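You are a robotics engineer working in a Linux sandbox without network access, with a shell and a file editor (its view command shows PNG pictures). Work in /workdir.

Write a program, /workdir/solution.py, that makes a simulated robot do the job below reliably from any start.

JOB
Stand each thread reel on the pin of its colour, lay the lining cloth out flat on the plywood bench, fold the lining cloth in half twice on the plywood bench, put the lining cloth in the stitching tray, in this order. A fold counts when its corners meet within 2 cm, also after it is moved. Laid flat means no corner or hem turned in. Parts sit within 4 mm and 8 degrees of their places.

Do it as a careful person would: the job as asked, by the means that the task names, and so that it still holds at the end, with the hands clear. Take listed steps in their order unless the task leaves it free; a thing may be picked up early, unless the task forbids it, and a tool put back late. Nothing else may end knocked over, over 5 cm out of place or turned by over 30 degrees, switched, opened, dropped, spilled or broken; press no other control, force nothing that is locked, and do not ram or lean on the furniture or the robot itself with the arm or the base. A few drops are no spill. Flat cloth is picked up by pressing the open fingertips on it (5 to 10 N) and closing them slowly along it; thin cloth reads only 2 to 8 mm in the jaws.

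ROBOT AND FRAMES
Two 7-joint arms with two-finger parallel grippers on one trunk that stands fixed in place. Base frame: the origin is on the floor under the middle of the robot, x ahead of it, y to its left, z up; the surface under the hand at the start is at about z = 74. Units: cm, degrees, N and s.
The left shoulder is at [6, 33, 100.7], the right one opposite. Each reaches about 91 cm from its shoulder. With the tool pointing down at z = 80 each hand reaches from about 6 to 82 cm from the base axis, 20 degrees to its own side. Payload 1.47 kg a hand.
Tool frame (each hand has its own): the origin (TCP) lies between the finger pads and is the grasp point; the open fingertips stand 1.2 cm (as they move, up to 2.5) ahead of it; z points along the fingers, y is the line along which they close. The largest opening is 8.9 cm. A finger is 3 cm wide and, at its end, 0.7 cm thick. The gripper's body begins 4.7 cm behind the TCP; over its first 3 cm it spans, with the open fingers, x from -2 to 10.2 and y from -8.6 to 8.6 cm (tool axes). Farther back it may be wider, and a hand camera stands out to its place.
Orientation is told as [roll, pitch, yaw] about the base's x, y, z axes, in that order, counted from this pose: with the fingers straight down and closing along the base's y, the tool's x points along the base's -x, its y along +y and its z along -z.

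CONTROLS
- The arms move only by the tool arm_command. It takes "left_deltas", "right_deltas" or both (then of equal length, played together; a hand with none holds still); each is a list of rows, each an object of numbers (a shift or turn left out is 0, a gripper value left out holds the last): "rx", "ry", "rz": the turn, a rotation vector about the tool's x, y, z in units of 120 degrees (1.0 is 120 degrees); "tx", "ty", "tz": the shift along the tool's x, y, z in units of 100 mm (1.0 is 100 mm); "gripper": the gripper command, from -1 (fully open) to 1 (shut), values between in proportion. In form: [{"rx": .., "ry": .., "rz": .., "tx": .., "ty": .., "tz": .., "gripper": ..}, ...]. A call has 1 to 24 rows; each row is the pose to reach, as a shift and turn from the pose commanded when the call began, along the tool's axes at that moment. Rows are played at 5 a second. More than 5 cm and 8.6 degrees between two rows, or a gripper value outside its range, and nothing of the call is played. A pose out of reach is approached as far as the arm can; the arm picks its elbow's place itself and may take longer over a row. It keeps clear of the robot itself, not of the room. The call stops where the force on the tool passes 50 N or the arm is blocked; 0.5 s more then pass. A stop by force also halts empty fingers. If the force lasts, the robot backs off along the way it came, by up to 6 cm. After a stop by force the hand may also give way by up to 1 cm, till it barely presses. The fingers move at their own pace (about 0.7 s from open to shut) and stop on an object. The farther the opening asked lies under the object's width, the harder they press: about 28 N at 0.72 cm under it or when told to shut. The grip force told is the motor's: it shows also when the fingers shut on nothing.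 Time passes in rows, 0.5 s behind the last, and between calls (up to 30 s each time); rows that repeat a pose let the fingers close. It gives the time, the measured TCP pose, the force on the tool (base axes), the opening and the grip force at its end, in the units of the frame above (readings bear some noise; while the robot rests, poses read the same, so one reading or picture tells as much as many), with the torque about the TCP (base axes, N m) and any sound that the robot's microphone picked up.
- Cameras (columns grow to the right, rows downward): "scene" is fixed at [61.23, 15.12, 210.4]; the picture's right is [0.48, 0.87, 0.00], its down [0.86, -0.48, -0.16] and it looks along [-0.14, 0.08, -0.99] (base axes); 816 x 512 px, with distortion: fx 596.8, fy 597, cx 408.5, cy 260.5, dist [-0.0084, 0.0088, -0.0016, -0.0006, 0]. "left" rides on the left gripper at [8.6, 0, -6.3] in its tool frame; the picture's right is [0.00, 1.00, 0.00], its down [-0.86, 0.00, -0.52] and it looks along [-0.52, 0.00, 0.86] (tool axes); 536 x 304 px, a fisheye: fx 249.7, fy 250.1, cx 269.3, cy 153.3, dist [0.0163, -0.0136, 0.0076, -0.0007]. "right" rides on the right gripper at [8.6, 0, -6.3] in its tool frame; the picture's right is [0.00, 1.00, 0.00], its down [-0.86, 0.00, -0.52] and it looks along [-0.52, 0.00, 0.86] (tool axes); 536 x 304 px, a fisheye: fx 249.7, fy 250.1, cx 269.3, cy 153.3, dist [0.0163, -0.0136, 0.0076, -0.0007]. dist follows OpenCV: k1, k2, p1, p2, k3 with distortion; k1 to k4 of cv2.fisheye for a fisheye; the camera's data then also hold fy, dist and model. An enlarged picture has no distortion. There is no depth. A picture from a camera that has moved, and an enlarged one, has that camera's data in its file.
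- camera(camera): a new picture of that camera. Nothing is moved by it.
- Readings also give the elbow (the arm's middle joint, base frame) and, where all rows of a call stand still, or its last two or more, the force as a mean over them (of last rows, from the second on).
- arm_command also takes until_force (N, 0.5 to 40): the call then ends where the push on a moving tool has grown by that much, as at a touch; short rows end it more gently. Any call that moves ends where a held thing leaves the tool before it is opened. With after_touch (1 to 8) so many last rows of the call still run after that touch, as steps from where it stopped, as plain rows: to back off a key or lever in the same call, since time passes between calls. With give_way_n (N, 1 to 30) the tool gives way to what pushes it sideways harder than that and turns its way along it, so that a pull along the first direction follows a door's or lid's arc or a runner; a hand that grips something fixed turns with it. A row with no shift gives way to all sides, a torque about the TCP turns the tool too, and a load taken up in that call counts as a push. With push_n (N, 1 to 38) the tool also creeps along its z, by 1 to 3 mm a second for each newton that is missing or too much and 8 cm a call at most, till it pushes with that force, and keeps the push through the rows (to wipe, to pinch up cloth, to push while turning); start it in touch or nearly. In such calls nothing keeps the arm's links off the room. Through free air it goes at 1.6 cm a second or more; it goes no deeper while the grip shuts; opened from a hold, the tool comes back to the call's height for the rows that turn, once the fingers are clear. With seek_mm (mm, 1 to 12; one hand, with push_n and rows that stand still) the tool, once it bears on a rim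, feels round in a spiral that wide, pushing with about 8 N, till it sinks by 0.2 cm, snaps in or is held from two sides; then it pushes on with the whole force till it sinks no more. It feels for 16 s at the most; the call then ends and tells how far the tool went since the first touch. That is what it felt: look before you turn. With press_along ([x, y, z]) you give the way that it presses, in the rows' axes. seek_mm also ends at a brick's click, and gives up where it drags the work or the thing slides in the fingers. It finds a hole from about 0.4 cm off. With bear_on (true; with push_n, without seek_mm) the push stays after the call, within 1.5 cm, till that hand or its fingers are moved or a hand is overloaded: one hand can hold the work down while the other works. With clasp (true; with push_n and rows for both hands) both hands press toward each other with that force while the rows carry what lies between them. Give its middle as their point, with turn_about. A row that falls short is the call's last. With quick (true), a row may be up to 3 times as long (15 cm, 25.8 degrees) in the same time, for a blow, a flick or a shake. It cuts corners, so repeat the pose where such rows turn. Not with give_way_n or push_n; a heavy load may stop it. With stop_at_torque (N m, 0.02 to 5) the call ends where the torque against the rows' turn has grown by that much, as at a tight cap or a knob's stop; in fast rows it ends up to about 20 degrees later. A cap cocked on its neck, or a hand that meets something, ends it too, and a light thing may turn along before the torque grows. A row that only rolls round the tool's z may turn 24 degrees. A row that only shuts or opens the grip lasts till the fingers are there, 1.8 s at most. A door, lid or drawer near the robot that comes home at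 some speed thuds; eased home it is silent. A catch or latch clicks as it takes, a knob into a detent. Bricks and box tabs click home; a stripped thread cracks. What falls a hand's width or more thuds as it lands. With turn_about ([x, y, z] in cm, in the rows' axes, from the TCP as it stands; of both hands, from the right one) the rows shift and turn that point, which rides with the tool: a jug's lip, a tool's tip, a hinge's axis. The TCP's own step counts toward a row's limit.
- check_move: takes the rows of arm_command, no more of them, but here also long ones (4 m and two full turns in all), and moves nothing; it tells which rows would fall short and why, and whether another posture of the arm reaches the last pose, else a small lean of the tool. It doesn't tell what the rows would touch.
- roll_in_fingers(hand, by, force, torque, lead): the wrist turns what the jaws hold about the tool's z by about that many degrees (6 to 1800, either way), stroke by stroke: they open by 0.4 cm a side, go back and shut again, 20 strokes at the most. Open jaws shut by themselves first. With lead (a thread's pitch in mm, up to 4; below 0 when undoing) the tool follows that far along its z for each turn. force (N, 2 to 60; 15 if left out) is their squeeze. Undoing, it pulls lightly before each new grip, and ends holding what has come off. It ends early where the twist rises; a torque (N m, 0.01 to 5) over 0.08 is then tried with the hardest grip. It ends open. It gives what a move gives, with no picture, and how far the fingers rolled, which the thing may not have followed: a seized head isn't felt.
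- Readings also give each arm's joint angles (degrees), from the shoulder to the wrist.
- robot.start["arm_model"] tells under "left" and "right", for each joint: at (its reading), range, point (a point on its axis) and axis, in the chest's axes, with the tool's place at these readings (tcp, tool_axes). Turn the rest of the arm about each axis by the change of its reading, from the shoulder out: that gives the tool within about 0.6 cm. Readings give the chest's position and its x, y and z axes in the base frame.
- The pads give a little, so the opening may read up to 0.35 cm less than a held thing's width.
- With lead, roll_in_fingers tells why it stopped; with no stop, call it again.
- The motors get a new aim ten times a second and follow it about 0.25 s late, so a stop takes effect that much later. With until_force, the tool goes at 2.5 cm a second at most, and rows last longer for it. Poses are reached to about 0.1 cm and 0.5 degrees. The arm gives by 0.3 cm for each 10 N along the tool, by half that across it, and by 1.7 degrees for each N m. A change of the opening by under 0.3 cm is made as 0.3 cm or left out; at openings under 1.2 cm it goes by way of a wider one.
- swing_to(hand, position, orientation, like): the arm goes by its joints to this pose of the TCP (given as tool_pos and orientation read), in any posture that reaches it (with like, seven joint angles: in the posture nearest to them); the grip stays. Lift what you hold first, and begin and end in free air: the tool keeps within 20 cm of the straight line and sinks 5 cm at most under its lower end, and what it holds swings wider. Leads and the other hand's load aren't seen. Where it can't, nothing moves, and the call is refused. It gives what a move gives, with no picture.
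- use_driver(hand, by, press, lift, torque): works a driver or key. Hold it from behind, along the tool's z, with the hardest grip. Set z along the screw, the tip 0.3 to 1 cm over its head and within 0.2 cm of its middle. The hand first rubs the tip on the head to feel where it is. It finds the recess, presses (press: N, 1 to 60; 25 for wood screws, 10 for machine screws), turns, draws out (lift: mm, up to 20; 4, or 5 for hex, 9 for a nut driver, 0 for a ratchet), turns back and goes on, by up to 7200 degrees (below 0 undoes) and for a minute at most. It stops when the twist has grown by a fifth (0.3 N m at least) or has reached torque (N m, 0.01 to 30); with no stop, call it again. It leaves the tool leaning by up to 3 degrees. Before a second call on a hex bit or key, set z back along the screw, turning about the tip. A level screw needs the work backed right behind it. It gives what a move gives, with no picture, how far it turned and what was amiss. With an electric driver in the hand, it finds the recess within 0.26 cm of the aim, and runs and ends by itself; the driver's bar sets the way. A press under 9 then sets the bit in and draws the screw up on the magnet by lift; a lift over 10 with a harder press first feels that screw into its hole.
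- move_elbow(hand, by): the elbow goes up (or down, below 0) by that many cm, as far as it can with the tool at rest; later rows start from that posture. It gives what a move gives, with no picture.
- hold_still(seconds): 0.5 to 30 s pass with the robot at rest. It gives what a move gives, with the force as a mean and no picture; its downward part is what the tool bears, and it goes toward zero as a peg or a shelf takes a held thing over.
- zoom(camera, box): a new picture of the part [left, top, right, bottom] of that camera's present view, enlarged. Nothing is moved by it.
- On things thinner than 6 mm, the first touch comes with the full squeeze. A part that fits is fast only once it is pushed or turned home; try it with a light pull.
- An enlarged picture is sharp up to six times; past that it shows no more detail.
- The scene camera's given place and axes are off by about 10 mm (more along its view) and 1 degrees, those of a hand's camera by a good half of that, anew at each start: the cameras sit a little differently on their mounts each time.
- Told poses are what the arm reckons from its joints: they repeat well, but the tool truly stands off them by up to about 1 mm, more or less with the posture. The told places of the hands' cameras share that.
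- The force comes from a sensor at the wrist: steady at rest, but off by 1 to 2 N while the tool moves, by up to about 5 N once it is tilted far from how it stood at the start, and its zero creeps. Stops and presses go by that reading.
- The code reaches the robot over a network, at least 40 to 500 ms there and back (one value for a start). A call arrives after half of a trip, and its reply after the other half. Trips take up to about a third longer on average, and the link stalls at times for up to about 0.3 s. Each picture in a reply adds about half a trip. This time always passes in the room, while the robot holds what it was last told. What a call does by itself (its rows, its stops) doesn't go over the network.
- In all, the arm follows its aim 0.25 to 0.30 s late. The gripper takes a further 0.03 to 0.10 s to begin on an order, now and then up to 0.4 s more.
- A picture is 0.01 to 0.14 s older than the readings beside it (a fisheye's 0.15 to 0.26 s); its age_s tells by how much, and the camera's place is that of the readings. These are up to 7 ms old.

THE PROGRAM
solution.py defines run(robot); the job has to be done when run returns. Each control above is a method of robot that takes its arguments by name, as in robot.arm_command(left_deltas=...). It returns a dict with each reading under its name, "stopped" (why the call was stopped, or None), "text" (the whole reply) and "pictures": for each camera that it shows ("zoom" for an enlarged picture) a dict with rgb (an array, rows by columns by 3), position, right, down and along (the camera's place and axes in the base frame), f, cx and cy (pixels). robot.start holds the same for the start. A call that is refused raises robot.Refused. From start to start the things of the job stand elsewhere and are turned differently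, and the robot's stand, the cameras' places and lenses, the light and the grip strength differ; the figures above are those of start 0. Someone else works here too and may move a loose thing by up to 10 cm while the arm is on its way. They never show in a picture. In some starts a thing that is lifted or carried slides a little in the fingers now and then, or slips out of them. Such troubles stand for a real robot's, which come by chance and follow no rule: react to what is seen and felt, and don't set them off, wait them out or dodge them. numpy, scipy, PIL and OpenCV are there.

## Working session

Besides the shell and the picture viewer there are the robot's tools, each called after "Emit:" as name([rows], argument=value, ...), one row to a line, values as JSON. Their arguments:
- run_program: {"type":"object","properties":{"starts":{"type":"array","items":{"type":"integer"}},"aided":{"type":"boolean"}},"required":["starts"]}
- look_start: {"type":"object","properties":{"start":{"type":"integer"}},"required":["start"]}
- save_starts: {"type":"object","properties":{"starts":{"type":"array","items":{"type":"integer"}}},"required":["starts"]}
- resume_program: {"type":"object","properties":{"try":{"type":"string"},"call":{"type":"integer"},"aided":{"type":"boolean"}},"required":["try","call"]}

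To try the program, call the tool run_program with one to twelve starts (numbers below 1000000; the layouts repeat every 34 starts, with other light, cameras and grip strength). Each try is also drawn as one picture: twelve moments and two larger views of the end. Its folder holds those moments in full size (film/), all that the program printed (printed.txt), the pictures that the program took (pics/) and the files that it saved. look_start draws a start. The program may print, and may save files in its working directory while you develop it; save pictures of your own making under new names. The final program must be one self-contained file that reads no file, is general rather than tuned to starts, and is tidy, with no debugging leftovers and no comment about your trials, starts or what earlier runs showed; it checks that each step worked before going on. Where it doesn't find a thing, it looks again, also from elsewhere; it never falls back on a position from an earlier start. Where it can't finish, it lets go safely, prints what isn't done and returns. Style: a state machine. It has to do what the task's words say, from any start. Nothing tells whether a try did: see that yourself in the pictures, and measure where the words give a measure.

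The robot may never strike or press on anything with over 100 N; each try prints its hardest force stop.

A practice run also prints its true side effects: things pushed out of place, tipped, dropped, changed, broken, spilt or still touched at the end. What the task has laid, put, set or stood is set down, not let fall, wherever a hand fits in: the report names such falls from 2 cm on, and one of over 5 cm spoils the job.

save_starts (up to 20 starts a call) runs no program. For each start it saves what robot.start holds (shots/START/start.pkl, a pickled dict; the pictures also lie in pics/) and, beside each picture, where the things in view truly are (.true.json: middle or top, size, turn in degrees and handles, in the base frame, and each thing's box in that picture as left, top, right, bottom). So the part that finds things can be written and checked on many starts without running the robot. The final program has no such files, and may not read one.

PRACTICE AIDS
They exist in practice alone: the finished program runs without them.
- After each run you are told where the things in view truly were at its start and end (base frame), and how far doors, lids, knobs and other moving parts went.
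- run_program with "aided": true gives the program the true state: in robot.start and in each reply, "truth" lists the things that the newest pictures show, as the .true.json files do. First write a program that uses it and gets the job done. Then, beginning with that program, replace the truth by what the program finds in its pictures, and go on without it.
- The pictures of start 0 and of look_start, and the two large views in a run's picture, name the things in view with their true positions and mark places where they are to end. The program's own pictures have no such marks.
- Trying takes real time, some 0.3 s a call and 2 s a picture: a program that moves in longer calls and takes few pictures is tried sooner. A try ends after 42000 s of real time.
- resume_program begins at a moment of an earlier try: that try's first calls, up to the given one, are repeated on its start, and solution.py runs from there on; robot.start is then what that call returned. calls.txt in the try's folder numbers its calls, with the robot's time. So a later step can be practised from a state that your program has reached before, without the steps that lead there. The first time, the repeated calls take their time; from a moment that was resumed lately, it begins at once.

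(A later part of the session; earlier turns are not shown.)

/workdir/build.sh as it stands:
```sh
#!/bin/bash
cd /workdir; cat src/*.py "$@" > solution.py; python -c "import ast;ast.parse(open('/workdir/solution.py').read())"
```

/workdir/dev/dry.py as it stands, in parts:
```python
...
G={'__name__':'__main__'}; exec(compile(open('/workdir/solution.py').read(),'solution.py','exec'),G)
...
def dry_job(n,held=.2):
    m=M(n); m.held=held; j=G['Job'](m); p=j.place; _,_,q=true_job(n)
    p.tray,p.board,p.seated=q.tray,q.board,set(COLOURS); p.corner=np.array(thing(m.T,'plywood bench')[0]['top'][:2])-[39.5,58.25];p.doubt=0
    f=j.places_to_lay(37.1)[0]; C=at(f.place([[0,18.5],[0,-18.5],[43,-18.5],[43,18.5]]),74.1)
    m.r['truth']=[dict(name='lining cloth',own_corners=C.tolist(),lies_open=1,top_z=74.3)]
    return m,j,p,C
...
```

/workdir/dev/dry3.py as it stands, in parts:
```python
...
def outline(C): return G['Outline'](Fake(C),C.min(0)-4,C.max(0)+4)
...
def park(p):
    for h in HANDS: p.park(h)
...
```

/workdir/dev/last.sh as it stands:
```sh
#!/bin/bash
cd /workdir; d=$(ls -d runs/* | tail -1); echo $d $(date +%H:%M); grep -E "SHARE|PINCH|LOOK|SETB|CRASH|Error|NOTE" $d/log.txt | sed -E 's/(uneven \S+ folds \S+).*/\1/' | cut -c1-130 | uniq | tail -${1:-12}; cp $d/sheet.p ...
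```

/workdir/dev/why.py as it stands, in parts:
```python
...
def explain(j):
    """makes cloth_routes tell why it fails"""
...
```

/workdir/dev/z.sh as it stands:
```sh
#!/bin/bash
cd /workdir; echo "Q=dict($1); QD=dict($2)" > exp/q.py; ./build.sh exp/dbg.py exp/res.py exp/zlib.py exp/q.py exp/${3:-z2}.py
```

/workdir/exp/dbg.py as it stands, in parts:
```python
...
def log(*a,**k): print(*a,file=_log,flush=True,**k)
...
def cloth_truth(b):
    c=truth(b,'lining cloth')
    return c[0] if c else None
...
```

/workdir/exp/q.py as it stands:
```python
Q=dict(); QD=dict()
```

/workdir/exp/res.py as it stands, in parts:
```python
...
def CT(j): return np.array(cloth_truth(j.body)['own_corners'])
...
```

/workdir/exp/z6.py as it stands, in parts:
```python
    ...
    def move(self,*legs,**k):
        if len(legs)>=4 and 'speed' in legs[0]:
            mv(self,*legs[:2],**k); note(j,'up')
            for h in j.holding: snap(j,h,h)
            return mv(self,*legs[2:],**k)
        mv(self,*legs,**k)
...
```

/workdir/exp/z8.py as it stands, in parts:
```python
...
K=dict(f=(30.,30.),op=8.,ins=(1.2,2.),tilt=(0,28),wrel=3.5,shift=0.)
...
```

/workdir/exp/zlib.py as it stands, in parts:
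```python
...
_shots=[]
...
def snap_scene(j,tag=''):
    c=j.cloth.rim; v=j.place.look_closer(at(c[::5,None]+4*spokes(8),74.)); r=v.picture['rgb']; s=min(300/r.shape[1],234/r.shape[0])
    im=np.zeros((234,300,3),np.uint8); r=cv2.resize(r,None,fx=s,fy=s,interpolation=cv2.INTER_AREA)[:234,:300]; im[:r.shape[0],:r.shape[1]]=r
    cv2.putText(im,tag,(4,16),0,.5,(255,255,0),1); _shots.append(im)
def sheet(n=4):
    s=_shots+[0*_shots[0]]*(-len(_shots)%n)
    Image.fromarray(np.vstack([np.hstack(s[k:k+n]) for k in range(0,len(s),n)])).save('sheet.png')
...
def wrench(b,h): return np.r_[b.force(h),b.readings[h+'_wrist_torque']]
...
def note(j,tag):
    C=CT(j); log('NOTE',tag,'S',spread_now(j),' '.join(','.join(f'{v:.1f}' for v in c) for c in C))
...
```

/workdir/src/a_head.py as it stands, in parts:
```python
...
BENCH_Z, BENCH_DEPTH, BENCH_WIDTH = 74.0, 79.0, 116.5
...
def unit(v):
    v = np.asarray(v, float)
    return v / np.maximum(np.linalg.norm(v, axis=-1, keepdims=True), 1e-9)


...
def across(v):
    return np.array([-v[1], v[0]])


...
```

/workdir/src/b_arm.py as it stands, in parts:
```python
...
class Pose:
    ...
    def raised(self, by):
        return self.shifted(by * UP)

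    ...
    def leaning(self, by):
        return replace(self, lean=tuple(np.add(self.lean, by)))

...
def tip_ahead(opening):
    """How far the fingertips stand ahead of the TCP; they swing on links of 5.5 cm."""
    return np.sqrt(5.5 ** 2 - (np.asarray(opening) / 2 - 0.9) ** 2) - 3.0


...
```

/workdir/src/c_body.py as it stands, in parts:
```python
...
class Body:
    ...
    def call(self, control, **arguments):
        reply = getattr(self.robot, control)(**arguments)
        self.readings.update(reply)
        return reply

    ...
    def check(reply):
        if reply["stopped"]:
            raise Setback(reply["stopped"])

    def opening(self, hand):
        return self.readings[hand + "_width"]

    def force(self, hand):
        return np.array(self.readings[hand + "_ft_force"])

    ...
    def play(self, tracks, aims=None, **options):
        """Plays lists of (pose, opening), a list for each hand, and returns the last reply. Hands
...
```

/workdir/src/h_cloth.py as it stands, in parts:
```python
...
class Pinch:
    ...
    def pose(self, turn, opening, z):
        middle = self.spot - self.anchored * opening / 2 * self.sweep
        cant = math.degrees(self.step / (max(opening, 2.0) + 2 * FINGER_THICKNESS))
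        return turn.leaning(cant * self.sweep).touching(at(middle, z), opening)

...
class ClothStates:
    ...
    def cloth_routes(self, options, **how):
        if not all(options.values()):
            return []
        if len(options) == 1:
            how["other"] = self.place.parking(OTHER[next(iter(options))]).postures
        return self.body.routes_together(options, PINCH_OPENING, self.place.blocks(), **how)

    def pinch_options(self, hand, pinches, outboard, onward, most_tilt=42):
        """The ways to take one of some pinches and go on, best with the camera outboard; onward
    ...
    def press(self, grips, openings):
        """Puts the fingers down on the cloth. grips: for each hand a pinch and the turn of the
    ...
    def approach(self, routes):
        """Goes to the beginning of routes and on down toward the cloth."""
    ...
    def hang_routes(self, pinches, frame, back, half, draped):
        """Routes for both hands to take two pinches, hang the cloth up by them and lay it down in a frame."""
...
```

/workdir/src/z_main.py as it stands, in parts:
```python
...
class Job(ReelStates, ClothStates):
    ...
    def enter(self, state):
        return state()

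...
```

```bash
cd /workdir/dev; cat > dry10.py <<'E'
from why import *
m,j,p,C=dry_job(20,.3); explain(j)
S=np.array([(37.4,-8.7),(59,-8.7),(59,29),(37.4,29)])
j.cloth=outline(S); park(p)
Pinch,Frame=G['Pinch'],G['Frame']
for dx in (0,-5):
  for tilts in ((0,28),(16,42),(42,42)):
    crease=np.array([(37.4+dx,10.),(59.+dx,10.)]); half=np.array([10.8,9.4])
    pinches=[Pinch(e+i*unit(crease.mean(0)-e),np.array([0.,1.]),8.,30,False,True,0.,t) for e,i,t in zip(crease,(1.2,2.),tilts)]
    back=np.array([0.,1.]); frame=Frame(crease.mean(0)-half[1]*back,0.)
    print(dx,tilts); r=j.hang_routes(pinches,frame,back,half,False)
    print([(x.hand,x.keys[1].pos.round(),round(x.keys[1].heading),np.round(x.keys[1].lean)) for x in r])
E
python dry10.py 2>&1 | cut -c1-220 | head -40; sed -n 1,40p dry3.py | cut -c1-200
```

```text
0 (0, 28)
    | left fails leg 7 at [39. -6. 77.] reach 1 range 1 [  48.   35.    7.  101.  -18.   62. -115.] room -0.1 | right ok 19 | 
    | right fails leg 7 at [39. -6. 77.] reach 1 range 1 [ 25.  12.  14. 144.  47.  18.  -7.] room -0.1 | left ok 8 | 
[]
0 (16, 42)
    | left ok 7 | right ok 19 | FOUND
    | right ok 3 | left ok 8 | FOUND
[('right', array([57., 10., 76.]), 0, array([0., 0.])), ('left', array([38., 10., 76.]), -180, array([16., -0.]))]
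0 (42, 42)
    | left ok 7 | right ok 19 | FOUND
    | right ok 3 | left ok 8 | FOUND
[('right', array([57., 10., 76.]), 0, array([0., 0.])), ('left', array([38., 10., 76.]), -180, array([16., -0.]))]
-5 (0, 28)
    | left ok 2 | right ok 17 | FOUND
    | right ok 1 | left ok 10 | FOUND
[('right', array([52., 10., 76.]), 0, array([-16.,   0.])), ('left', array([34., 10., 76.]), -180, array([0., 0.]))]
-5 (16, 42)
    | left ok 9 | right ok 17 | FOUND
    | right ok 4 | left ok 10 | FOUND
[('right', array([33., 10., 76.]), 180, array([16., -0.])), ('left', array([52., 10., 76.]), 0, array([0., 0.]))]
-5 (42, 42)
    | left ok 9 | right ok 17 | FOUND
    | right ok 4 | left ok 10 | FOUND
[('right', array([33., 10., 76.]), 180, array([16., -0.])), ('left', array([52., 10., 76.]), 0, array([0., 0.]))]
from dry import *
import types
G['LIMIT'][:]=[1e9,1e9]
class Fake:
    def __init__(s,C): s.C=np.array(C,np.float32)
    def tones_at(s,P):
        m=np.ones(P.shape[:-1],bool); C=s.C
        sg=np.sign(across(C[1]-C[0])@(C[2]-C[1]))
        for a,b in zip(C,np.roll(C,-1,0)): m&=sg*((b-a)[0]*(P[...,1]-a[1])-(b-a)[1]*(P[...,0]-a[0]))>0
        return np.stack([m*0+.5,m*.84,m*0.],-1).astype(np.float32)
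def outline(C): return G['Outline'](Fake(C),C.min(0)-4,C.max(0)+4)
def stretchy(j):
    at_=j.body.attempt
    def att(*legs,**o):
        if o.get('until_force')==2.5: legs=[{h:j.body.pose(h).shifted([0,SIDE[h]*.5]) for h in HANDS}]
        return at_(*legs,**o)
    j.body.attempt=att
def park(p):
    for h in HANDS: p.park(h)
def blunt(C,ks):
    D=[]
    for k in range(4): D+=[C[k]+5*unit(C[k-1]-C[k]),C[k]+5*unit(C[k-3]-C[k])] if k in ks else [C[k]]
    return np.array(D)
if __name__=='__main__':
  for n in map(int,sys.argv[1:]):
    m,j,p,C=dry_job(n,.4); C=C[:,:2]; out=[n]; t0=time.process_time(); stretchy(j)
    try:
        for ks,ridge in (((0,1),True),((2,3),True),((2,3),False)) if os.environ.get('LIFT','1')=='1' else ():
            G['P']['ridge']=ridge; j.cloth=outline(blunt(C,ks))
            park(p); j.lift_cloth(); out.append('lift '+' '.join(f'{g[0].spot.round()}' for g in j.holding.values())+f' {"R" if j.pleated else "E"} away{j.away:d}'); j.lay_cloth(); out[-1]+=f' w{j.way
        j.cloth=outline(C); j.folds=0; j.closed=[]
        for f in (0,1):
            park(p); m.held=(.2,.4)[f]; t1=time.process_time()
            pr,R,cl=j.plan_fold(j.cloth.corners,f); t1=time.process_time()-t1
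            if not R: out.append('NOFOLD'); break
            j.plan_fold=lambda *a:(pr,R,cl); j.fold_cloth(); del j.plan_fold
            o=G['P']['opening'][f]/2
            a,b=[r.keys[-3].tips[:2] for r in R]; half=length(a-b)/2+G['P']['inset'][f]; hang=R[0].keys[2].tips[2]-76.5
            C=Frame((a+b)/2,bearing(-cl[-1])).place([(-o,-half),(hang,-half),(hang,half),(-o,half)])
            out.append(f'f{f} {pr:.0f} in{bearing(R[0].note[0].sweep):.0f} way{bearing(-cl[-1]):.0f} {2*half:.0f}x{hang+o:.0f} {t1:.0f}s')
```

```bash
cd /workdir; dev/z.sh "shift=5." "" z8
```

```text
(no output)
```

Emit:
resume_program(try="035_start54", call=214, aided=true)

```text
start 54: the program ran to its end; ended at 551 s after 26 calls; force stops 0; side effects: none; picture: runs/049_start54/film.png
truly, at the start (base frame, cm): stitching tray middle [53.5, -31.5, 76.7], turned -107.0 degrees; thread reel middle [48.2, 25.4, 76.8], turned 66.0 degrees; thread reel middle [65.4, 40.9, 76.8], turned 28.0 degrees; thread reel middle [46.1, 39.0, 77.7], turned -103.0 degrees; thread reel middle [52.1, 37.6, 77.7], turned -103.0 degrees; thread reel middle [55.7, 26.3, 76.8], turned 60.0 degrees; lining cloth middle [50.4, 6.6, 76.1], its own corners [[56.4, 12.8, 74.1], [61.0, 2.3, 74.1], [47.2, -4.9, 74.1], [38.3, 17.3, 74.1]], 28% lying open; plywood bench top [64.5, 0.7, 74.0], turned -90.0 degrees; stitching tray top [50.1, -30.4, 74.5], turned -107.0 degrees; reel board middle [46.1, 39.0, 74.4], turned -103.0 degrees
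truly, at the end (base frame, cm): stitching tray middle [53.5, -31.5, 76.7], turned -107.0 degrees; thread reel middle [55.7, 44.8, 76.8], turned 81.0 degrees; thread reel middle [65.4, 40.9, 76.8], turned 28.0 degrees; thread reel middle [46.1, 39.0, 77.7], turned -103.0 degrees; thread reel middle [52.1, 37.6, 77.7], turned -103.0 degrees; thread reel middle [51.9, 49.4, 76.8], turned 87.0 degrees; lining cloth middle [48.4, 7.0, 74.3], its own corners [[39.1, 17.4, 74.2], [39.6, 17.4, 74.1], [37.7, 15.0, 74.1], [37.9, 15.5, 74.1]], 27% lying open; plywood bench top [64.5, 0.7, 74.0], turned -90.0 degrees; stitching tray top [50.1, -30.4, 74.5], turned -107.0 degrees; reel board middle [46.1, 39.0, 74.4], turned -103.0 degrees
```

```bash
cd /workdir; dev/last.sh 20
```

```text
runs/049_start54 03:47
  LOOK #2 area 825 sides [37.82 21.77 37.41 21.72] uneven 0.3 folds 1
NOTE start S 37.9 37.5,29.1,74.1 37.3,-8.7,74.1 37.4,-8.8,74.1 37.4,28.7,74.1
  SHARE [38. 10.] F7 0.26
  SHARE [57. 10.] F4 0.03
  SHARE [38. 10.] F16 0.44
  SHARE [57. 10.] F17 0.65
  PINCH right spot [38.48 10.22] in 90 ridge True open 8.0 F 30.0 h-0 lean [ 0. -0.] -> w 0.29
  PINCH left spot [57.02 10.1 ] in 90 ridge True open 8.0 F 30.0 h-0 lean [-7.  0.] -> w 0.45
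NOTE dy [-2.3  3.2  4.3 -3.4] [1.5 0.6 0.  0.7]
NOTE hung S 4.0 39.5,25.9,74.1 40.3,24.7,74.1 38.3,26.6,75.7 38.1,27.4,76.0
NOTE down S 3.1 39.1,17.5,74.2 39.6,17.4,74.1 37.7,15.0,74.1 37.9,15.5,74.1
  LOOK #21 area 422 sides [21.75 18.57 21.44 20.16] uneven 1.0 folds 2
NOTE F2 S 3.1 39.1,17.4,74.2 39.6,17.4,74.1 37.7,15.0,74.1 37.9,15.5,74.1
```

View /workdir/tmp/a.png

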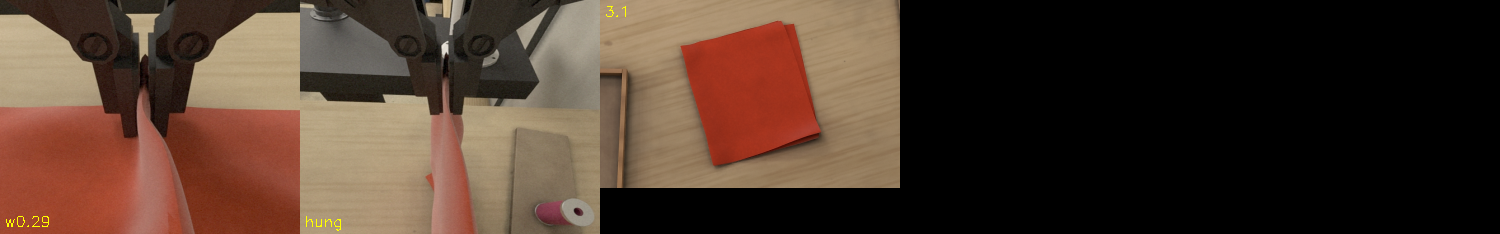

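```bash
cd /workdir; cat > exp/z9.py <<'E'
def experiment(name,j):
    j.folds=1; j.enter(j.look_at_cloth); b=j.body; first=True
    for f,ins,tilt,dy,rows in Q['tests']:
        C=CT(j)[:,:2]; a,c=C[[0,3]].mean(0),C[[1,2]].mean(0); u=unit(a-c); n=-across(u); m=(a+c)/2+dy*u
        ps={'right':Pinch(m+ins*n,u,8.,f,False,True),'left':Pinch(m+19.6*n,u,8.,25.,False,True)}
        if first:
            routes=j.cloth_routes({h:j.pinch_options(h,[p],n if h=='left' else -n,lambda p,t:[(0.,[])],0 if h=='right' else 28) for h,p in ps.items()})
            j.approach(routes); turns={r.hand:r.note[1] for r in routes}; first=False
        grips={h:(ps[h],turns[h].leaning(tilt*n*(h=='right'))) for h in ps}
        b.move({**{h:p.pose(t,8.,BENCH_Z+3.5) for h,(p,t) in grips.items()},'open':dict.fromkeys(ps,8.)})
        z0=b.wrench('right'); aims,heights=j.press(grips,dict.fromkeys(ps,8.)); C0=CT(j); last=8.; o=[]
        for stages in ((6.,4.,2.5,1.3),(8.,)):
          for w in stages:
            tr={h:[(p.pose(t,v,heights[h]),v) for v in [last,*np.linspace(last,w,round(1+rows*abs(last-w)))]] for h,(p,t) in grips.items()}
            b.check(b.play(tr,aims)); aims={h:t[-1][0] for h,t in tr.items()}; last=w; d=(CT(j)-C0)[:,:2]@u
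            o.append(f'w{b.opening("right"):.1f} F{b.force("right")[2]-z0[2]:.0f} t{d[2]-d[3]:.1f} b{d[1]-d[0]:.1f}')
        log('NOTE',(f,ins,tilt,rows),*o,sep='|'); b.move({h:b.pose(h).raised(3.5) for h in ps})
    snap_scene(j); sheet(1)
E
sed -i 's/cut -c1-130/cut -c1-170/' dev/last.sh; sed -i 's/SHARE|PINCH/PINCH/' dev/last.sh
dev/z.sh "tests=[(30.,1.2,0,0,1.4),(30.,0.,0,0,1.4),(38.,1.2,0,0,1.4),(30.,1.2,-8,0,1.4),(20.,0.,0,0,1.4),(30.,1.2,0,0,3.)]" "" z9
```

```text
(no output)
```

Emit:
resume_program(try="035_start54", call=214, aided=true)

```text
start 54: the program ran to its end; ended at 542 s after 19 calls; force stops 0; side effects: none; picture: runs/050_start54/film.png
truly, at the start (base frame, cm): stitching tray middle [53.5, -31.5, 76.7], turned -107.0 degrees; thread reel middle [48.2, 25.4, 76.8], turned 66.0 degrees; thread reel middle [65.4, 40.9, 76.8], turned 28.0 degrees; thread reel middle [46.1, 39.0, 77.7], turned -103.0 degrees; thread reel middle [52.1, 37.6, 77.7], turned -103.0 degrees; thread reel middle [55.7, 26.3, 76.8], turned 60.0 degrees; lining cloth middle [50.4, 6.6, 76.1], its own corners [[56.4, 12.8, 74.1], [61.0, 2.3, 74.1], [47.2, -4.9, 74.1], [38.3, 17.3, 74.1]], 28% lying open; plywood bench top [64.5, 0.7, 74.0], turned -90.0 degrees; stitching tray top [50.1, -30.4, 74.5], turned -107.0 degrees; reel board middle [46.1, 39.0, 74.4], turned -103.0 degrees
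truly, at the end (base frame, cm): stitching tray middle [53.5, -31.5, 76.7], turned -107.0 degrees; thread reel middle [55.7, 44.8, 76.8], turned 81.0 degrees; thread reel middle [65.4, 40.9, 76.8], turned 28.0 degrees; thread reel middle [46.1, 39.0, 77.7], turned -103.0 degrees; thread reel middle [52.1, 37.6, 77.7], turned -103.0 degrees; thread reel middle [51.9, 49.4, 76.8], turned 87.0 degrees; lining cloth middle [48.1, 10.1, 74.3], its own corners [[38.9, 28.1, 74.1], [38.2, -7.3, 74.2], [37.4, -6.1, 74.1], [37.9, 26.5, 74.1]], 46% lying open; plywood bench top [64.5, 0.7, 74.0], turned -90.0 degrees; stitching tray top [50.1, -30.4, 74.5], turned -107.0 degrees; reel board middle [46.1, 39.0, 74.4], turned -103.0 degrees
       ~~~~~~~~~~^^^^^^^^^^^^^^^^^
  File "solution.py", line 2534, in experiment
    log('NOTE',(f,ins,tilt,rows),*o,sep='|'); b.move({h:b.pose(h).raised(3.5) for h in ps})
                                              ~~~~~~^^^^^^^^^^^^^^^^^^^^^^^^^^^^^^^^^^^^^^^
  File "solution.py", line 583, in move
    self.check(self.attempt(*legs, **options))
    ~~~~~~~~~~^^^^^^^^^^^^^^^^^^^^^^^^^^^^^^^^
  File "solution.py", line 392, in check
    raise Setback(reply["stopped"])
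<run_path>.Setback: stopped in row 1 (left hand): the held thing left the tool; the commanded pose is now the measured one
```

```bash
cd /workdir; dev/last.sh 20
```

```text
runs/050_start54 03:53
  LOOK #2 area 825 sides [37.82 21.77 37.41 21.72] uneven 0.3 folds 1
NOTE|(30.0, 1.2, 0, 1.4)|w6.1 F9 t6.0 b4.5|w4.3 F15 t6.5 b4.3|w2.8 F22 t6.5 b4.3|w1.2 F27 t6.4 b4.3|w8.3 F8 t3.6 b1.1
CRASH Traceback (most recent call last):
    log('NOTE',(f,ins,tilt,rows),*o,sep='|'); b.move({h:b.pose(h).raised(3.5) for h in ps})cp: cannot stat 'runs/050_start54/sheet.png': No such file or directory
```

```bash
cd /workdir; tail -42 runs/050_start54/log.txt | head -30 | cut -c1-250; tail -42 runs/049_start54/log.txt | grep -B14 PINCH | cut -c1-250 | head -16
```

```text
  #4 [491.4s real 8 cpu 2] swing  R [ 39.83 -24.51 100.  ] h67 l[ 0. -0.] w3.52 F[-0.3 -0.2  0.2] T[-0.02  0.07  0.  ] dq 72 off 0.2
  #5 [493.6s real 10 cpu 2] swing  R [38.58 10.06 91.  ] h180 l[-0.  0.] w3.52 F[ 0.  -0.1  0.1] T[-0.04 -0.01  0.  ] dq 74 off 2.2
  #6 [496.0s real 11 cpu 2] arm_c  L [57.21 10.04 82.7 ] h-0 l[-7.  0.] w8.0 F[ 0.5 -0.5  0.6] T[ 0.08 -0.07  0.  ] R [38.65 10.1  82.56] h180 l[0. 0.] w7.97 F[-0.1 -0.4  0.5] T[-0.08 -0.03  0.  ]
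      C 37.5,29.1,74.1 37.3,-8.7,74.1 37.4,-8.8,74.1 37.4,28.7,74.1 0.51 74.5
  #7 [497.6s real 12 cpu 2] arm_c  L [57.25 10.03 79.32] h-0 l[-7.  0.] w8.0 F[ 0.3 -0.5  0.5] T[ 0.08 -0.04  0.  ] R [38.59 10.09 79.03] h180 l[-0. -0.] w7.97 F[-0.2 -0.5  0.4] T[-0.09 -0.04 -0.  ]
      C 37.5,29.1,74.1 37.3,-8.7,74.1 37.4,-8.8,74.1 37.4,28.7,74.1 0.51 74.5
  #8 [499.2s real 16 cpu 2] arm_c  L [57.23  9.91 75.79] h-0 l[-7. -0.] w8.03 F[-0.9 -0.4  4.5] T[ 0.   -0.    0.03] R [38.62 10.1  75.81] h180 l[0. 0.] w8.03 F[-0.8 -1.1  6.3] T[ 0.06 -0.    0.01]
      C 37.5,29.1,74.1 37.3,-8.6,74.1 37.3,-8.7,74.1 37.4,28.7,74.1 0.51 74.5
  SHARE [39. 10.] F6 0.23
  SHARE [57. 10.] F4 0.27
  #9 [500.7s real 23 cpu 2] arm_c  L [57.4   9.77 75.72] h-0 l[-6.  0.] w8.13 F[-2.5  0.3 15.9] T[ 0.27  0.06 -0.03] R [38.85 10.51 75.58] h180 l[0. 1.] w8.19 F[-1.4 -0.5 16.2] T[-0.05  0.01 -0.05]
      C 37.8,29.1,74.1 36.8,-7.4,74.1 36.9,-7.5,74.1 37.7,28.7,74.1 0.51 75.5
  SHARE [39. 10.] F16 0.47
  SHARE [57. 10.] F15 0.63
  #10 [502.5s real 32 cpu 2] arm_c  L [57.6   9.74 76.  ] h0 l[-6. -0.] w6.14 F[-0.6 -0.5 15.7] T[0.07 0.1  0.02] R [38.88 10.35 75.06] h180 l[0. 0.] w6.14 F[1.3 0.3 9.5] T[-0.06 -0.07  0.01]
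      C 37.7,26.7,74.1 36.6,-5.3,74.1 36.5,-4.8,74.1 37.2,25.4,74.1 0.45 77.8
  #11 [508.9s real 79 cpu 2] arm_c  L [57.52  9.83 75.89] h-0 l[-6. -0.] w4.19 F[ 0.3 -1.  10.2] T[ 0.1   0.05 -0.  ] R [38.82 10.47 75.77] h180 l[1. 1.] w4.35 F[-0.8 -0.2 15.1] T[-0.03  0.02  0.02]
      C 39.2,26.9,74.1 37.9,-5.3,74.2 37.4,-4.2,74.1 38.5,25.5,74.1 0.43 77.8
  #12 [519.9s real 168 cpu 2] arm_c  L [57.61  9.79 76.38] h-0 l[-6.  0.] w2.69 F[-2.9  1.3 17.3] T[ 0.16 -0.   -0.04] R [38.85 10.54 76.39] h180 l[0. 1.] w2.75 F[-1.9 -2.4 22.9] T[-0.   -0.03  0.01]
      C 39.3,26.9,74.1 37.9,-5.3,74.2 37.4,-4.2,74.1 38.5,25.5,74.1 0.43 77.8
  #13 [527.1s real 224 cpu 2] arm_c  L [57.68  9.57 76.63] h-0 l[-6. -0.] w1.02 F[-1.8 -1.4 19.6] T[0.14 0.1  0.02] R [38.98 10.7  76.67] h180 l[1. 1.] w1.25 F[-2.5 -2.6 27.5] T[0.04 0.06 0.  ]
      C 39.6,26.9,74.1 37.9,-5.3,74.2 37.3,-4.2,74.1 38.8,25.6,74.1 0.43 77.8
  #14 [540.7s real 315 cpu 2] arm_c  L [57.39  9.85 74.94] h0 l[-6. -0.] w8.19 F[-0.6 -0.5  9. ] T[0.08 0.06 0.  ] R [38.77 10.25 74.44] h180 l[0. 0.] w8.29 F[ 0.  -0.5  8.2] T[-0.07 -0.07  0.  ]
      C 38.9,28.1,74.1 38.2,-7.3,74.2 37.4,-6.1,74.1 38.0,26.5,74.1 0.46 77.4
NOTE|(30.0, 1.2, 0, 1.4)|w6.1 F9 t6.0 b4.5|w4.3 F15 t6.5 b4.3|w2.8 F22 t6.5 b4.3|w1.2 F27 t6.4 b4.3|w8.3 F8 t3.6 b1.1
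  #15 [541.7s real 319 cpu 2] arm_c  L [57.24  9.96 77.91] h0 l[-7. -0.] w7.94 F[ 0.2 -0.7  0.3] T[ 0.11 -0.02  0.01] R [38.6  10.08 77.42] h180 l[ 0. -0.] w7.81 F[-0.5 -0.6  0.4] T[-0.1  -0.08  0.  ]
        stopped in row 1 (left hand): the held thing left the tool; the commanded pose is now the measured one
      C 38.9,28.1,74.1 38.2,-7.3,74.2 37.4,-6.1,74.1 37.9,26.5,74.1 0.46 77.4
CRASH Traceback (most recent call last):
  File "solution.py", line 2475, in run
  #6 [496.6s real 12 cpu 2] arm_c  L [57.25 10.07 82.73] h-1 l[-7.  0.] w8.0 F[ 0.4 -0.5  0.5] T[ 0.08 -0.05 -0.01] R [38.46 10.29 82.45] h-0 l[0. 0.] w7.97 F[ 0.  -0.5  0.4] T[ 0.09 -0.    0.  ]
      C 37.5,29.1,74.1 37.3,-8.7,74.1 37.4,-8.8,74.1 37.4,28.7,74.1 0.51 74.5
  #7 [499.5s real 14 cpu 2] arm_c {'until_force': 15.0} L [57.18 10.11 77.49] h-0 l[-7.  0.] w8.0 F[ 0.3 -0.4  0.6] T[ 0.05 -0.03  0.  ] R [38.49 10.21 77.41] h-1 l[-0. -0.] w7.97 F[-0.1 -0.3  0.3] T[ 0.06  0.03 -0.  ]
      C 37.5,29.1,74.1 37.3,-8.7,74.1 37.4,-8.8,74.1 37.4,28.7,74.1 0.51 74.5
  #8 [500.9s real 18 cpu 2] arm_c  L [57.29 10.04 75.79] h-0 l[-7. -0.] w8.03 F[-0.6  0.   4.4] T[-0.09 -0.04  0.06] R [38.54 10.35 75.8 ] h-0 l[ 1. -0.] w8.03 F[-1.2 -1.2  6.9] T[-0.09 -0.02  0.02]
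      C 37.5,29.1,74.1 37.3,-8.6,74.1 37.4,-8.8,74.1 37.4,28.7,74.1 0.51 74.5
  SHARE [38. 10.] F7 0.26
  SHARE [57. 10.] F4 0.03
  #9 [502.3s real 24 cpu 2] arm_c  L [57.49  9.94 75.67] h-0 l[-6.  0.] w8.16 F[-3.3  1.  17.8] T[ 0.29  0.12 -0.03] R [38.74 10.65 75.62] h0 l[1. 1.] w8.19 F[-1.4 -1.4 16.5] T[-0.04 -0.01 -0.04]
      C 37.9,29.1,74.1 37.0,-7.7,74.1 37.1,-7.8,74.1 37.8,28.7,74.1 0.51 75.4
  SHARE [38. 10.] F16 0.44
  SHARE [57. 10.] F17 0.65
  #10 [527.9s real 215 cpu 3] arm_c  L [57.31 10.12 76.79] h-0 l[-7. -0.] w0.45 F[ 0.5 -0.9  0.6] T[ 0.13 -0.07  0.  ] R [38.53 10.28 76.74] h-0 l[0. 0.] w0.29 F[0.5 0.4 1.9] T[0.06 0.08 0.  ]
      C 39.0,26.8,74.1 37.9,-5.5,74.2 37.4,-4.5,74.1 38.1,25.3,74.1 0.43 77.8
  PINCH right spot [38.48 10.22] in 90 ridge True open 8.0 F 30.0 h-0 lean [ 0. -0.] -> w 0.29
  PINCH left spot [57.02 10.1 ] in 90 ridge True open 8.0 F 30.0 h-0 lean [-7.  0.] -> w 0.45
```

```bash
cd /workdir; cat > exp/z10.py <<'E'
def zsnap2(j,hand,tag='',box=[148,110,388,297]):
    r=j.body.call('zoom',camera=hand,box=box)['pictures']['zoom']['rgb']
    im=cv2.resize(r,(300,234),interpolation=cv2.INTER_AREA)[::-1,::-1]; im=np.ascontiguousarray(np.clip(255*(im/255.)**.7,0,255).astype(np.uint8)); cv2.putText(im,tag,(4,226),0,.5,(255,255,0),1); _shots.append(im)
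def experiment(name,j):
    j.folds=1; j.enter(j.look_at_cloth); b=j.body; h='right'
    C=CT(j)[:,:2]; a,c=C[[0,3]].mean(0),C[[1,2]].mean(0); u=unit(a-c); n=-across(u); m=(a+c)/2
    p=Pinch(m+1.2*n,u,8.,30.,False,True)
    routes=j.cloth_routes({h:j.pinch_options(h,[p],-n,lambda p,t:[(0.,[])],0)}); j.approach(routes); t=routes[0].note[1]
    b.move({h:p.pose(t,8.,BENCH_Z+1.)}); C0=CT(j); aims=None
    for z,w,rows in Q['steps']:
        r=b.play({h:[(p.pose(t,w,BENCH_Z+z),w)]*rows},aims); aims={h:p.pose(t,w,BENCH_Z+z)}; d=(CT(j)-C0)[:,:2]@u
        s=f'z{z} w{b.opening(h):.1f} F{b.force(h)[2]:.0f} t{d[2]-d[3]:.1f} b{d[1]-d[0]:.1f}'; log('NOTE',s,cloth_truth(b)['top_z'],r['time_s'],r['right_finger_force']); zsnap2(j,h,s)
    sheet(4)
E
dev/z.sh "steps=[(-.1,8.,2),(-.4,8.,2),(-.4,8.,10),(-.7,8.,2),(-1.,8.,2),(-1.,8.,10),(-1.,7.,1),(-1.,6.,1)]" "" z10
```

```text
(no output)
```

Emit:
resume_program(try="035_start54", call=214, aided=true)

```text
start 54: the program ran to its end; ended at 506 s after 26 calls; force stops 0; side effects: lining is still touched; picture: runs/051_start54/film.png
truly, at the start (base frame, cm): stitching tray middle [53.5, -31.5, 76.7], turned -107.0 degrees; thread reel middle [48.2, 25.4, 76.8], turned 66.0 degrees; thread reel middle [65.4, 40.9, 76.8], turned 28.0 degrees; thread reel middle [46.1, 39.0, 77.7], turned -103.0 degrees; thread reel middle [52.1, 37.6, 77.7], turned -103.0 degrees; thread reel middle [55.7, 26.3, 76.8], turned 60.0 degrees; lining cloth middle [50.4, 6.6, 76.1], its own corners [[56.4, 12.8, 74.1], [61.0, 2.3, 74.1], [47.2, -4.9, 74.1], [38.3, 17.3, 74.1]], 28% lying open; plywood bench top [64.5, 0.7, 74.0], turned -90.0 degrees; stitching tray top [50.1, -30.4, 74.5], turned -107.0 degrees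; reel board middle [46.1, 39.0, 74.4], turned -103.0 degrees
truly, at the end (base frame, cm): stitching tray middle [53.5, -31.5, 76.7], turned -107.0 degrees; thread reel middle [55.7, 44.8, 76.8], turned 81.0 degrees; thread reel middle [65.4, 40.9, 76.8], turned 28.0 degrees; thread reel middle [46.1, 39.0, 77.7], turned -103.0 degrees; thread reel middle [52.1, 37.6, 77.7], turned -103.0 degrees; thread reel middle [51.9, 49.4, 76.8], turned 87.0 degrees; lining cloth middle [47.7, 10.3, 74.1], its own corners [[37.3, 28.5, 74.1], [36.5, -7.2, 74.1], [36.6, -7.3, 74.1], [37.2, 28.1, 74.1]], 51% lying open; plywood bench top [64.5, 0.7, 74.0], turned -90.0 degrees; stitching tray top [50.1, -30.4, 74.5], turned -107.0 degrees; reel board middle [46.1, 39.0, 74.4], turned -103.0 degrees
```

```bash
cd /workdir; dev/last.sh 20
```

```text
runs/051_start54 03:57
  LOOK #2 area 825 sides [37.82 21.77 37.41 21.72] uneven 0.3 folds 1
NOTE z-0.1 w8.0 F5 t0.1 b0.1 74.5 494.1 1.4
NOTE z-0.4 w8.1 F10 t0.1 b0.1 74.5 495.2 4.1
NOTE z-0.4 w8.1 F10 t0.1 b0.1 74.5 498.0 3.5
NOTE z-0.7 w8.1 F15 t0.2 b0.2 74.6 499.6 6.2
NOTE z-1.0 w8.2 F19 t0.2 b0.2 74.7 500.7 8.6
NOTE z-1.0 w8.2 F19 t0.2 b0.2 74.7 503.4 9.3
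NOTE z-1.0 w6.9 F20 t1.5 b1.4 75.6 504.9 6.9
NOTE z-1.0 w6.1 F19 t2.1 b2.1 76.1 506.3 5.7
```

View /workdir/tmp/a.png

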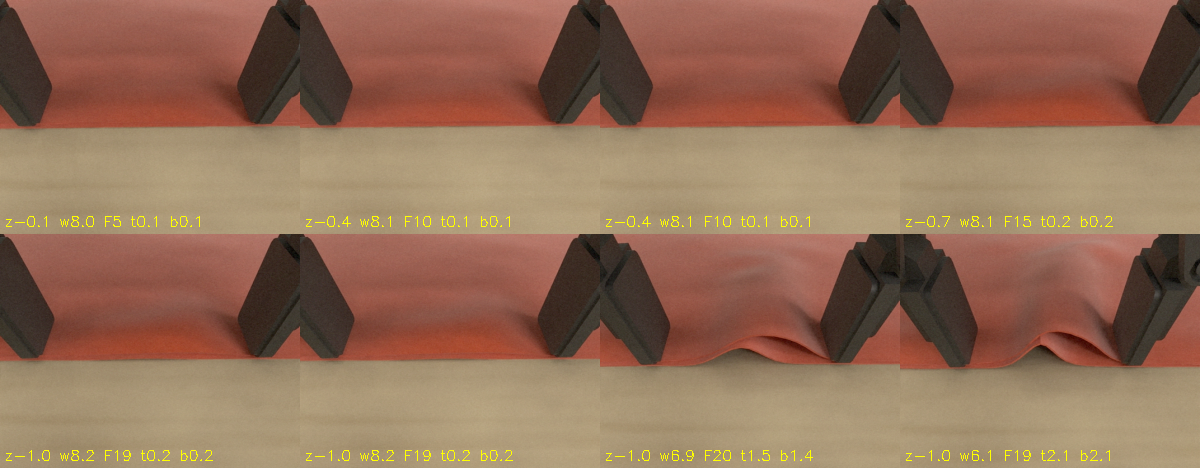

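```bash
cd /workdir; cat > exp/z10.py <<'E'
def zsnap2(j,hand,tag='',box=[148,110,388,297]):
    r=j.body.call('zoom',camera=hand,box=box)['pictures']['zoom']['rgb']
    im=cv2.resize(r,(300,234),interpolation=cv2.INTER_AREA)[::-1,::-1]; im=np.ascontiguousarray(np.clip(255*(im/255.)**.7,0,255).astype(np.uint8)); cv2.putText(im,tag,(4,226),0,.5,(255,255,0),1); _shots.append(im)
def experiment(name,j):
    j.folds=1; j.enter(j.look_at_cloth); b=j.body; h='right'
    C=CT(j)[:,:2]; a,c=C[[0,3]].mean(0),C[[1,2]].mean(0); u=unit(a-c); n=-across(u); m=(a+c)/2; w0=Q['steps'][0][1]
    ps={'right':Pinch(m+Q['ins']*n,u,w0),'left':Pinch(m+19.6*n,u,w0)}
    routes=j.cloth_routes({g:j.pinch_options(g,[p],n if g=='left' else -n,lambda p,t:[(0.,[])],0 if g=='right' else 28) for g,p in ps.items()})
    j.approach(routes); T={r.hand:r.note[1] for r in routes}
    def poses(z,w): return {g:ps[g].pose(T[g],w,BENCH_Z+(z if g==h else max(z,Q['far']))) for g in ps}
    b.move(poses(1.,w0)); C0=CT(j); aims=None; lz,lw=Q['steps'][0][:2]
    for z,w,rows in Q['steps']:
        S=list(zip(np.linspace(lz,z,rows+1)[1:],np.linspace(lw,w,rows+1)[1:])); lz,lw=z,w
        r=b.play({g:[(poses(*s)[g],s[1]) for s in S] for g in ps},aims); aims=poses(z,w); d=(CT(j)-C0)[:,:2]@u
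        s=f'z{z} w{b.opening(h):.1f} F{b.force(h)[2]:.0f} t{d[2]-d[3]:.1f} b{d[1]-d[0]:.1f}'
        log('NOTE',s,cloth_truth(b)['top_z'],r['time_s'],*[f'{g} w{b.opening(g)} F{b.force(g)[2]:.0f} tip{b.pose(g).pos[2]-tip_ahead(b.opening(g))-74:.2f}' for g in ps])
        if w<w0: zsnap2(j,h,s)
    b.move({g:b.pose(g).raised(6.) for g in ps},speed=6.); zsnap2(j,h,'up'); d=(CT(j)-C0)[:,:2]@u; log('NOTE up',d)
    sheet(4)
E
dev/z.sh "ins=1.2,far=-.6,steps=[(-.1,7.,1),(-.9,7.,3),(-.9,5.5,2),(-.8,4.,2),(-.7,2.7,2),(-.7,1.5,2),(-.6,0.,3),(.2,0.,2)]" "" z10
```

```text
(no output)
```

Emit:
resume_program(try="035_start54", call=214, aided=true)

```text
start 54: the program ran to its end; ended at 516 s after 27 calls; force stops 0; side effects: lining is still touched; picture: runs/052_start54/film.png
truly, at the start (base frame, cm): stitching tray middle [53.5, -31.5, 76.7], turned -107.0 degrees; thread reel middle [48.2, 25.4, 76.8], turned 66.0 degrees; thread reel middle [65.4, 40.9, 76.8], turned 28.0 degrees; thread reel middle [46.1, 39.0, 77.7], turned -103.0 degrees; thread reel middle [52.1, 37.6, 77.7], turned -103.0 degrees; thread reel middle [55.7, 26.3, 76.8], turned 60.0 degrees; lining cloth middle [50.4, 6.6, 76.1], its own corners [[56.4, 12.8, 74.1], [61.0, 2.3, 74.1], [47.2, -4.9, 74.1], [38.3, 17.3, 74.1]], 28% lying open; plywood bench top [64.5, 0.7, 74.0], turned -90.0 degrees; stitching tray top [50.1, -30.4, 74.5], turned -107.0 degrees; reel board middle [46.1, 39.0, 74.4], turned -103.0 degrees
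truly, at the end (base frame, cm): stitching tray middle [53.5, -31.5, 76.7], turned -107.0 degrees; thread reel middle [55.7, 44.8, 76.8], turned 81.0 degrees; thread reel middle [65.4, 40.9, 76.8], turned 28.0 degrees; thread reel middle [46.1, 39.0, 77.7], turned -103.0 degrees; thread reel middle [52.1, 37.6, 77.7], turned -103.0 degrees; thread reel middle [51.9, 49.4, 76.8], turned 87.0 degrees; lining cloth middle [47.6, 10.6, 76.2], its own corners [[36.4, 24.4, 74.1], [38.2, -3.6, 74.2], [37.8, -2.6, 74.1], [35.5, 22.0, 74.1]], 39% lying open; plywood bench top [64.5, 0.7, 74.0], turned -90.0 degrees; stitching tray top [50.1, -30.4, 74.5], turned -107.0 degrees; reel board middle [46.1, 39.0, 74.4], turned -103.0 degrees
```

```bash
cd /workdir; dev/last.sh 20
```

```text
runs/052_start54 04:01
  LOOK #2 area 825 sides [37.82 21.77 37.41 21.72] uneven 0.3 folds 1
NOTE z-0.1 w7.4 F9 t0.5 b0.5 74.8 498.7 right w7.36 F9 tip0.27 left w7.01 F4 tip0.29
NOTE z-0.9 w7.2 F16 t2.0 b2.0 75.8 500.4 right w7.17 F16 tip0.17 left w7.07 F11 tip0.22
NOTE z-0.9 w5.5 F14 t4.3 b4.3 76.8 502.4 right w5.47 F14 tip0.15 left w5.44 F10 tip0.24
NOTE z-0.8 w3.9 F14 t5.1 b5.1 77.3 503.5 right w3.87 F14 tip0.19 left w3.68 F11 tip0.24
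NOTE z-0.7 w2.6 F14 t5.5 b5.4 77.3 504.8 right w2.56 F14 tip0.24 left w2.4 F11 tip0.26
NOTE z-0.7 w1.3 F15 t6.5 b5.4 77.3 506.6 right w1.34 F15 tip0.25 left w1.47 F12 tip0.22
NOTE z-0.6 w0.4 F12 t7.7 b5.5 77.4 512.9 right w0.38 F12 tip0.30 left w0.38 F12 tip0.25
NOTE z0.2 w0.3 F3 t8.4 b5.5 77.5 514.0 right w0.35 F3 tip0.30 left w0.35 F0 tip0.35
NOTE up [-4.7   5.1   6.2  -6.71]
```

View /workdir/tmp/a.png

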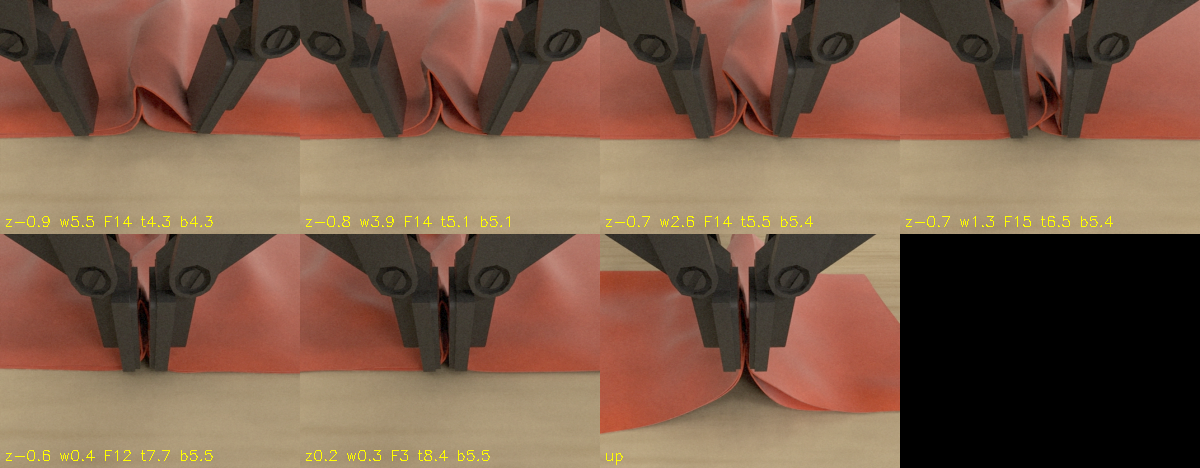

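```bash
cd /workdir; cat >> exp/z8.py <<'E'
K.update(f=(16.,12.),op=7.,shift=5.,w1=3.2,zup=.7,rate=.7,tail=(2.4,1.2,0.,0.))
def _p0(j,grips):
    b=j.body; aims,heights=j.press(grips,{h:p.opening for h,(p,_) in grips.items()}); tr={}
    for h,(p,t) in grips.items():
        S=[(w,heights[h]) for w in np.linspace(p.opening,K['w1'],1+round((p.opening-K['w1'])/K['rate']))]+[(w,BENCH_Z+K['zup']) for w in K['tail']]
        tr[h]=[(p.pose(t,w,z),w) for w,z in S]
    j.holding=dict(grips); b.check(b.play(tr,aims)); log('NOTE w',[b.opening(h) for h in grips])
E
dev/z.sh "" "" z8
```

```text
(no output)
```

Emit:
resume_program(try="035_start54", call=214, aided=true)

```text
start 54: the program ran to its end; ended at 539 s after 26 calls; force stops 0; side effects: none; picture: runs/053_start54/film.png
truly, at the start (base frame, cm): stitching tray middle [53.5, -31.5, 76.7], turned -107.0 degrees; thread reel middle [48.2, 25.4, 76.8], turned 66.0 degrees; thread reel middle [65.4, 40.9, 76.8], turned 28.0 degrees; thread reel middle [46.1, 39.0, 77.7], turned -103.0 degrees; thread reel middle [52.1, 37.6, 77.7], turned -103.0 degrees; thread reel middle [55.7, 26.3, 76.8], turned 60.0 degrees; lining cloth middle [50.4, 6.6, 76.1], its own corners [[56.4, 12.8, 74.1], [61.0, 2.3, 74.1], [47.2, -4.9, 74.1], [38.3, 17.3, 74.1]], 28% lying open; plywood bench top [64.5, 0.7, 74.0], turned -90.0 degrees; stitching tray top [50.1, -30.4, 74.5], turned -107.0 degrees; reel board middle [46.1, 39.0, 74.4], turned -103.0 degrees
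truly, at the end (base frame, cm): stitching tray middle [53.5, -31.5, 76.7], turned -107.0 degrees; thread reel middle [55.7, 44.8, 76.8], turned 81.0 degrees; thread reel middle [65.4, 40.9, 76.8], turned 28.0 degrees; thread reel middle [46.1, 39.0, 77.7], turned -103.0 degrees; thread reel middle [52.1, 37.6, 77.7], turned -103.0 degrees; thread reel middle [51.9, 49.4, 76.8], turned 87.0 degrees; lining cloth middle [48.8, 7.1, 74.2], its own corners [[39.4, 17.5, 74.2], [39.9, 17.4, 74.1], [39.0, 16.3, 74.1], [39.3, 16.8, 74.3]], 27% lying open; plywood bench top [64.5, 0.7, 74.0], turned -90.0 degrees; stitching tray top [50.1, -30.4, 74.5], turned -107.0 degrees; reel board middle [46.1, 39.0, 74.4], turned -103.0 degrees
```

```bash
cd /workdir; dev/last.sh 20; grep SHARE $(ls -d runs/* | tail -1)/log.txt
```

```text
runs/053_start54 04:05
  LOOK #2 area 825 sides [37.82 21.77 37.41 21.72] uneven 0.3 folds 1
NOTE start S 37.9 37.5,29.1,74.1 37.3,-8.7,74.1 37.4,-8.8,74.1 37.4,28.7,74.1
NOTE w [0.38, 0.35]
NOTE dy [-1.8  2.3  2.3 -2.3] [1.5 1.2 1.2 1.3]
NOTE hung S 3.2 39.1,25.7,74.1 40.0,24.4,74.1 39.2,24.7,74.2 39.1,27.4,74.8
NOTE down S 1.4 39.3,17.5,74.1 39.9,17.4,74.1 39.0,16.3,74.1 39.3,16.8,74.3
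  LOOK #21 area 414 sides [21.47 18.63 21.92 19.13] uneven 0.3 folds 2
NOTE F2 S 1.4 39.4,17.5,74.2 39.9,17.4,74.1 39.0,16.3,74.1 39.3,16.8,74.3
  SHARE [38. 10.] F5 0.31
  SHARE [57. 10.] F3 0.40
  SHARE [38. 10.] F14 0.32
  SHARE [57. 10.] F9 0.63
```

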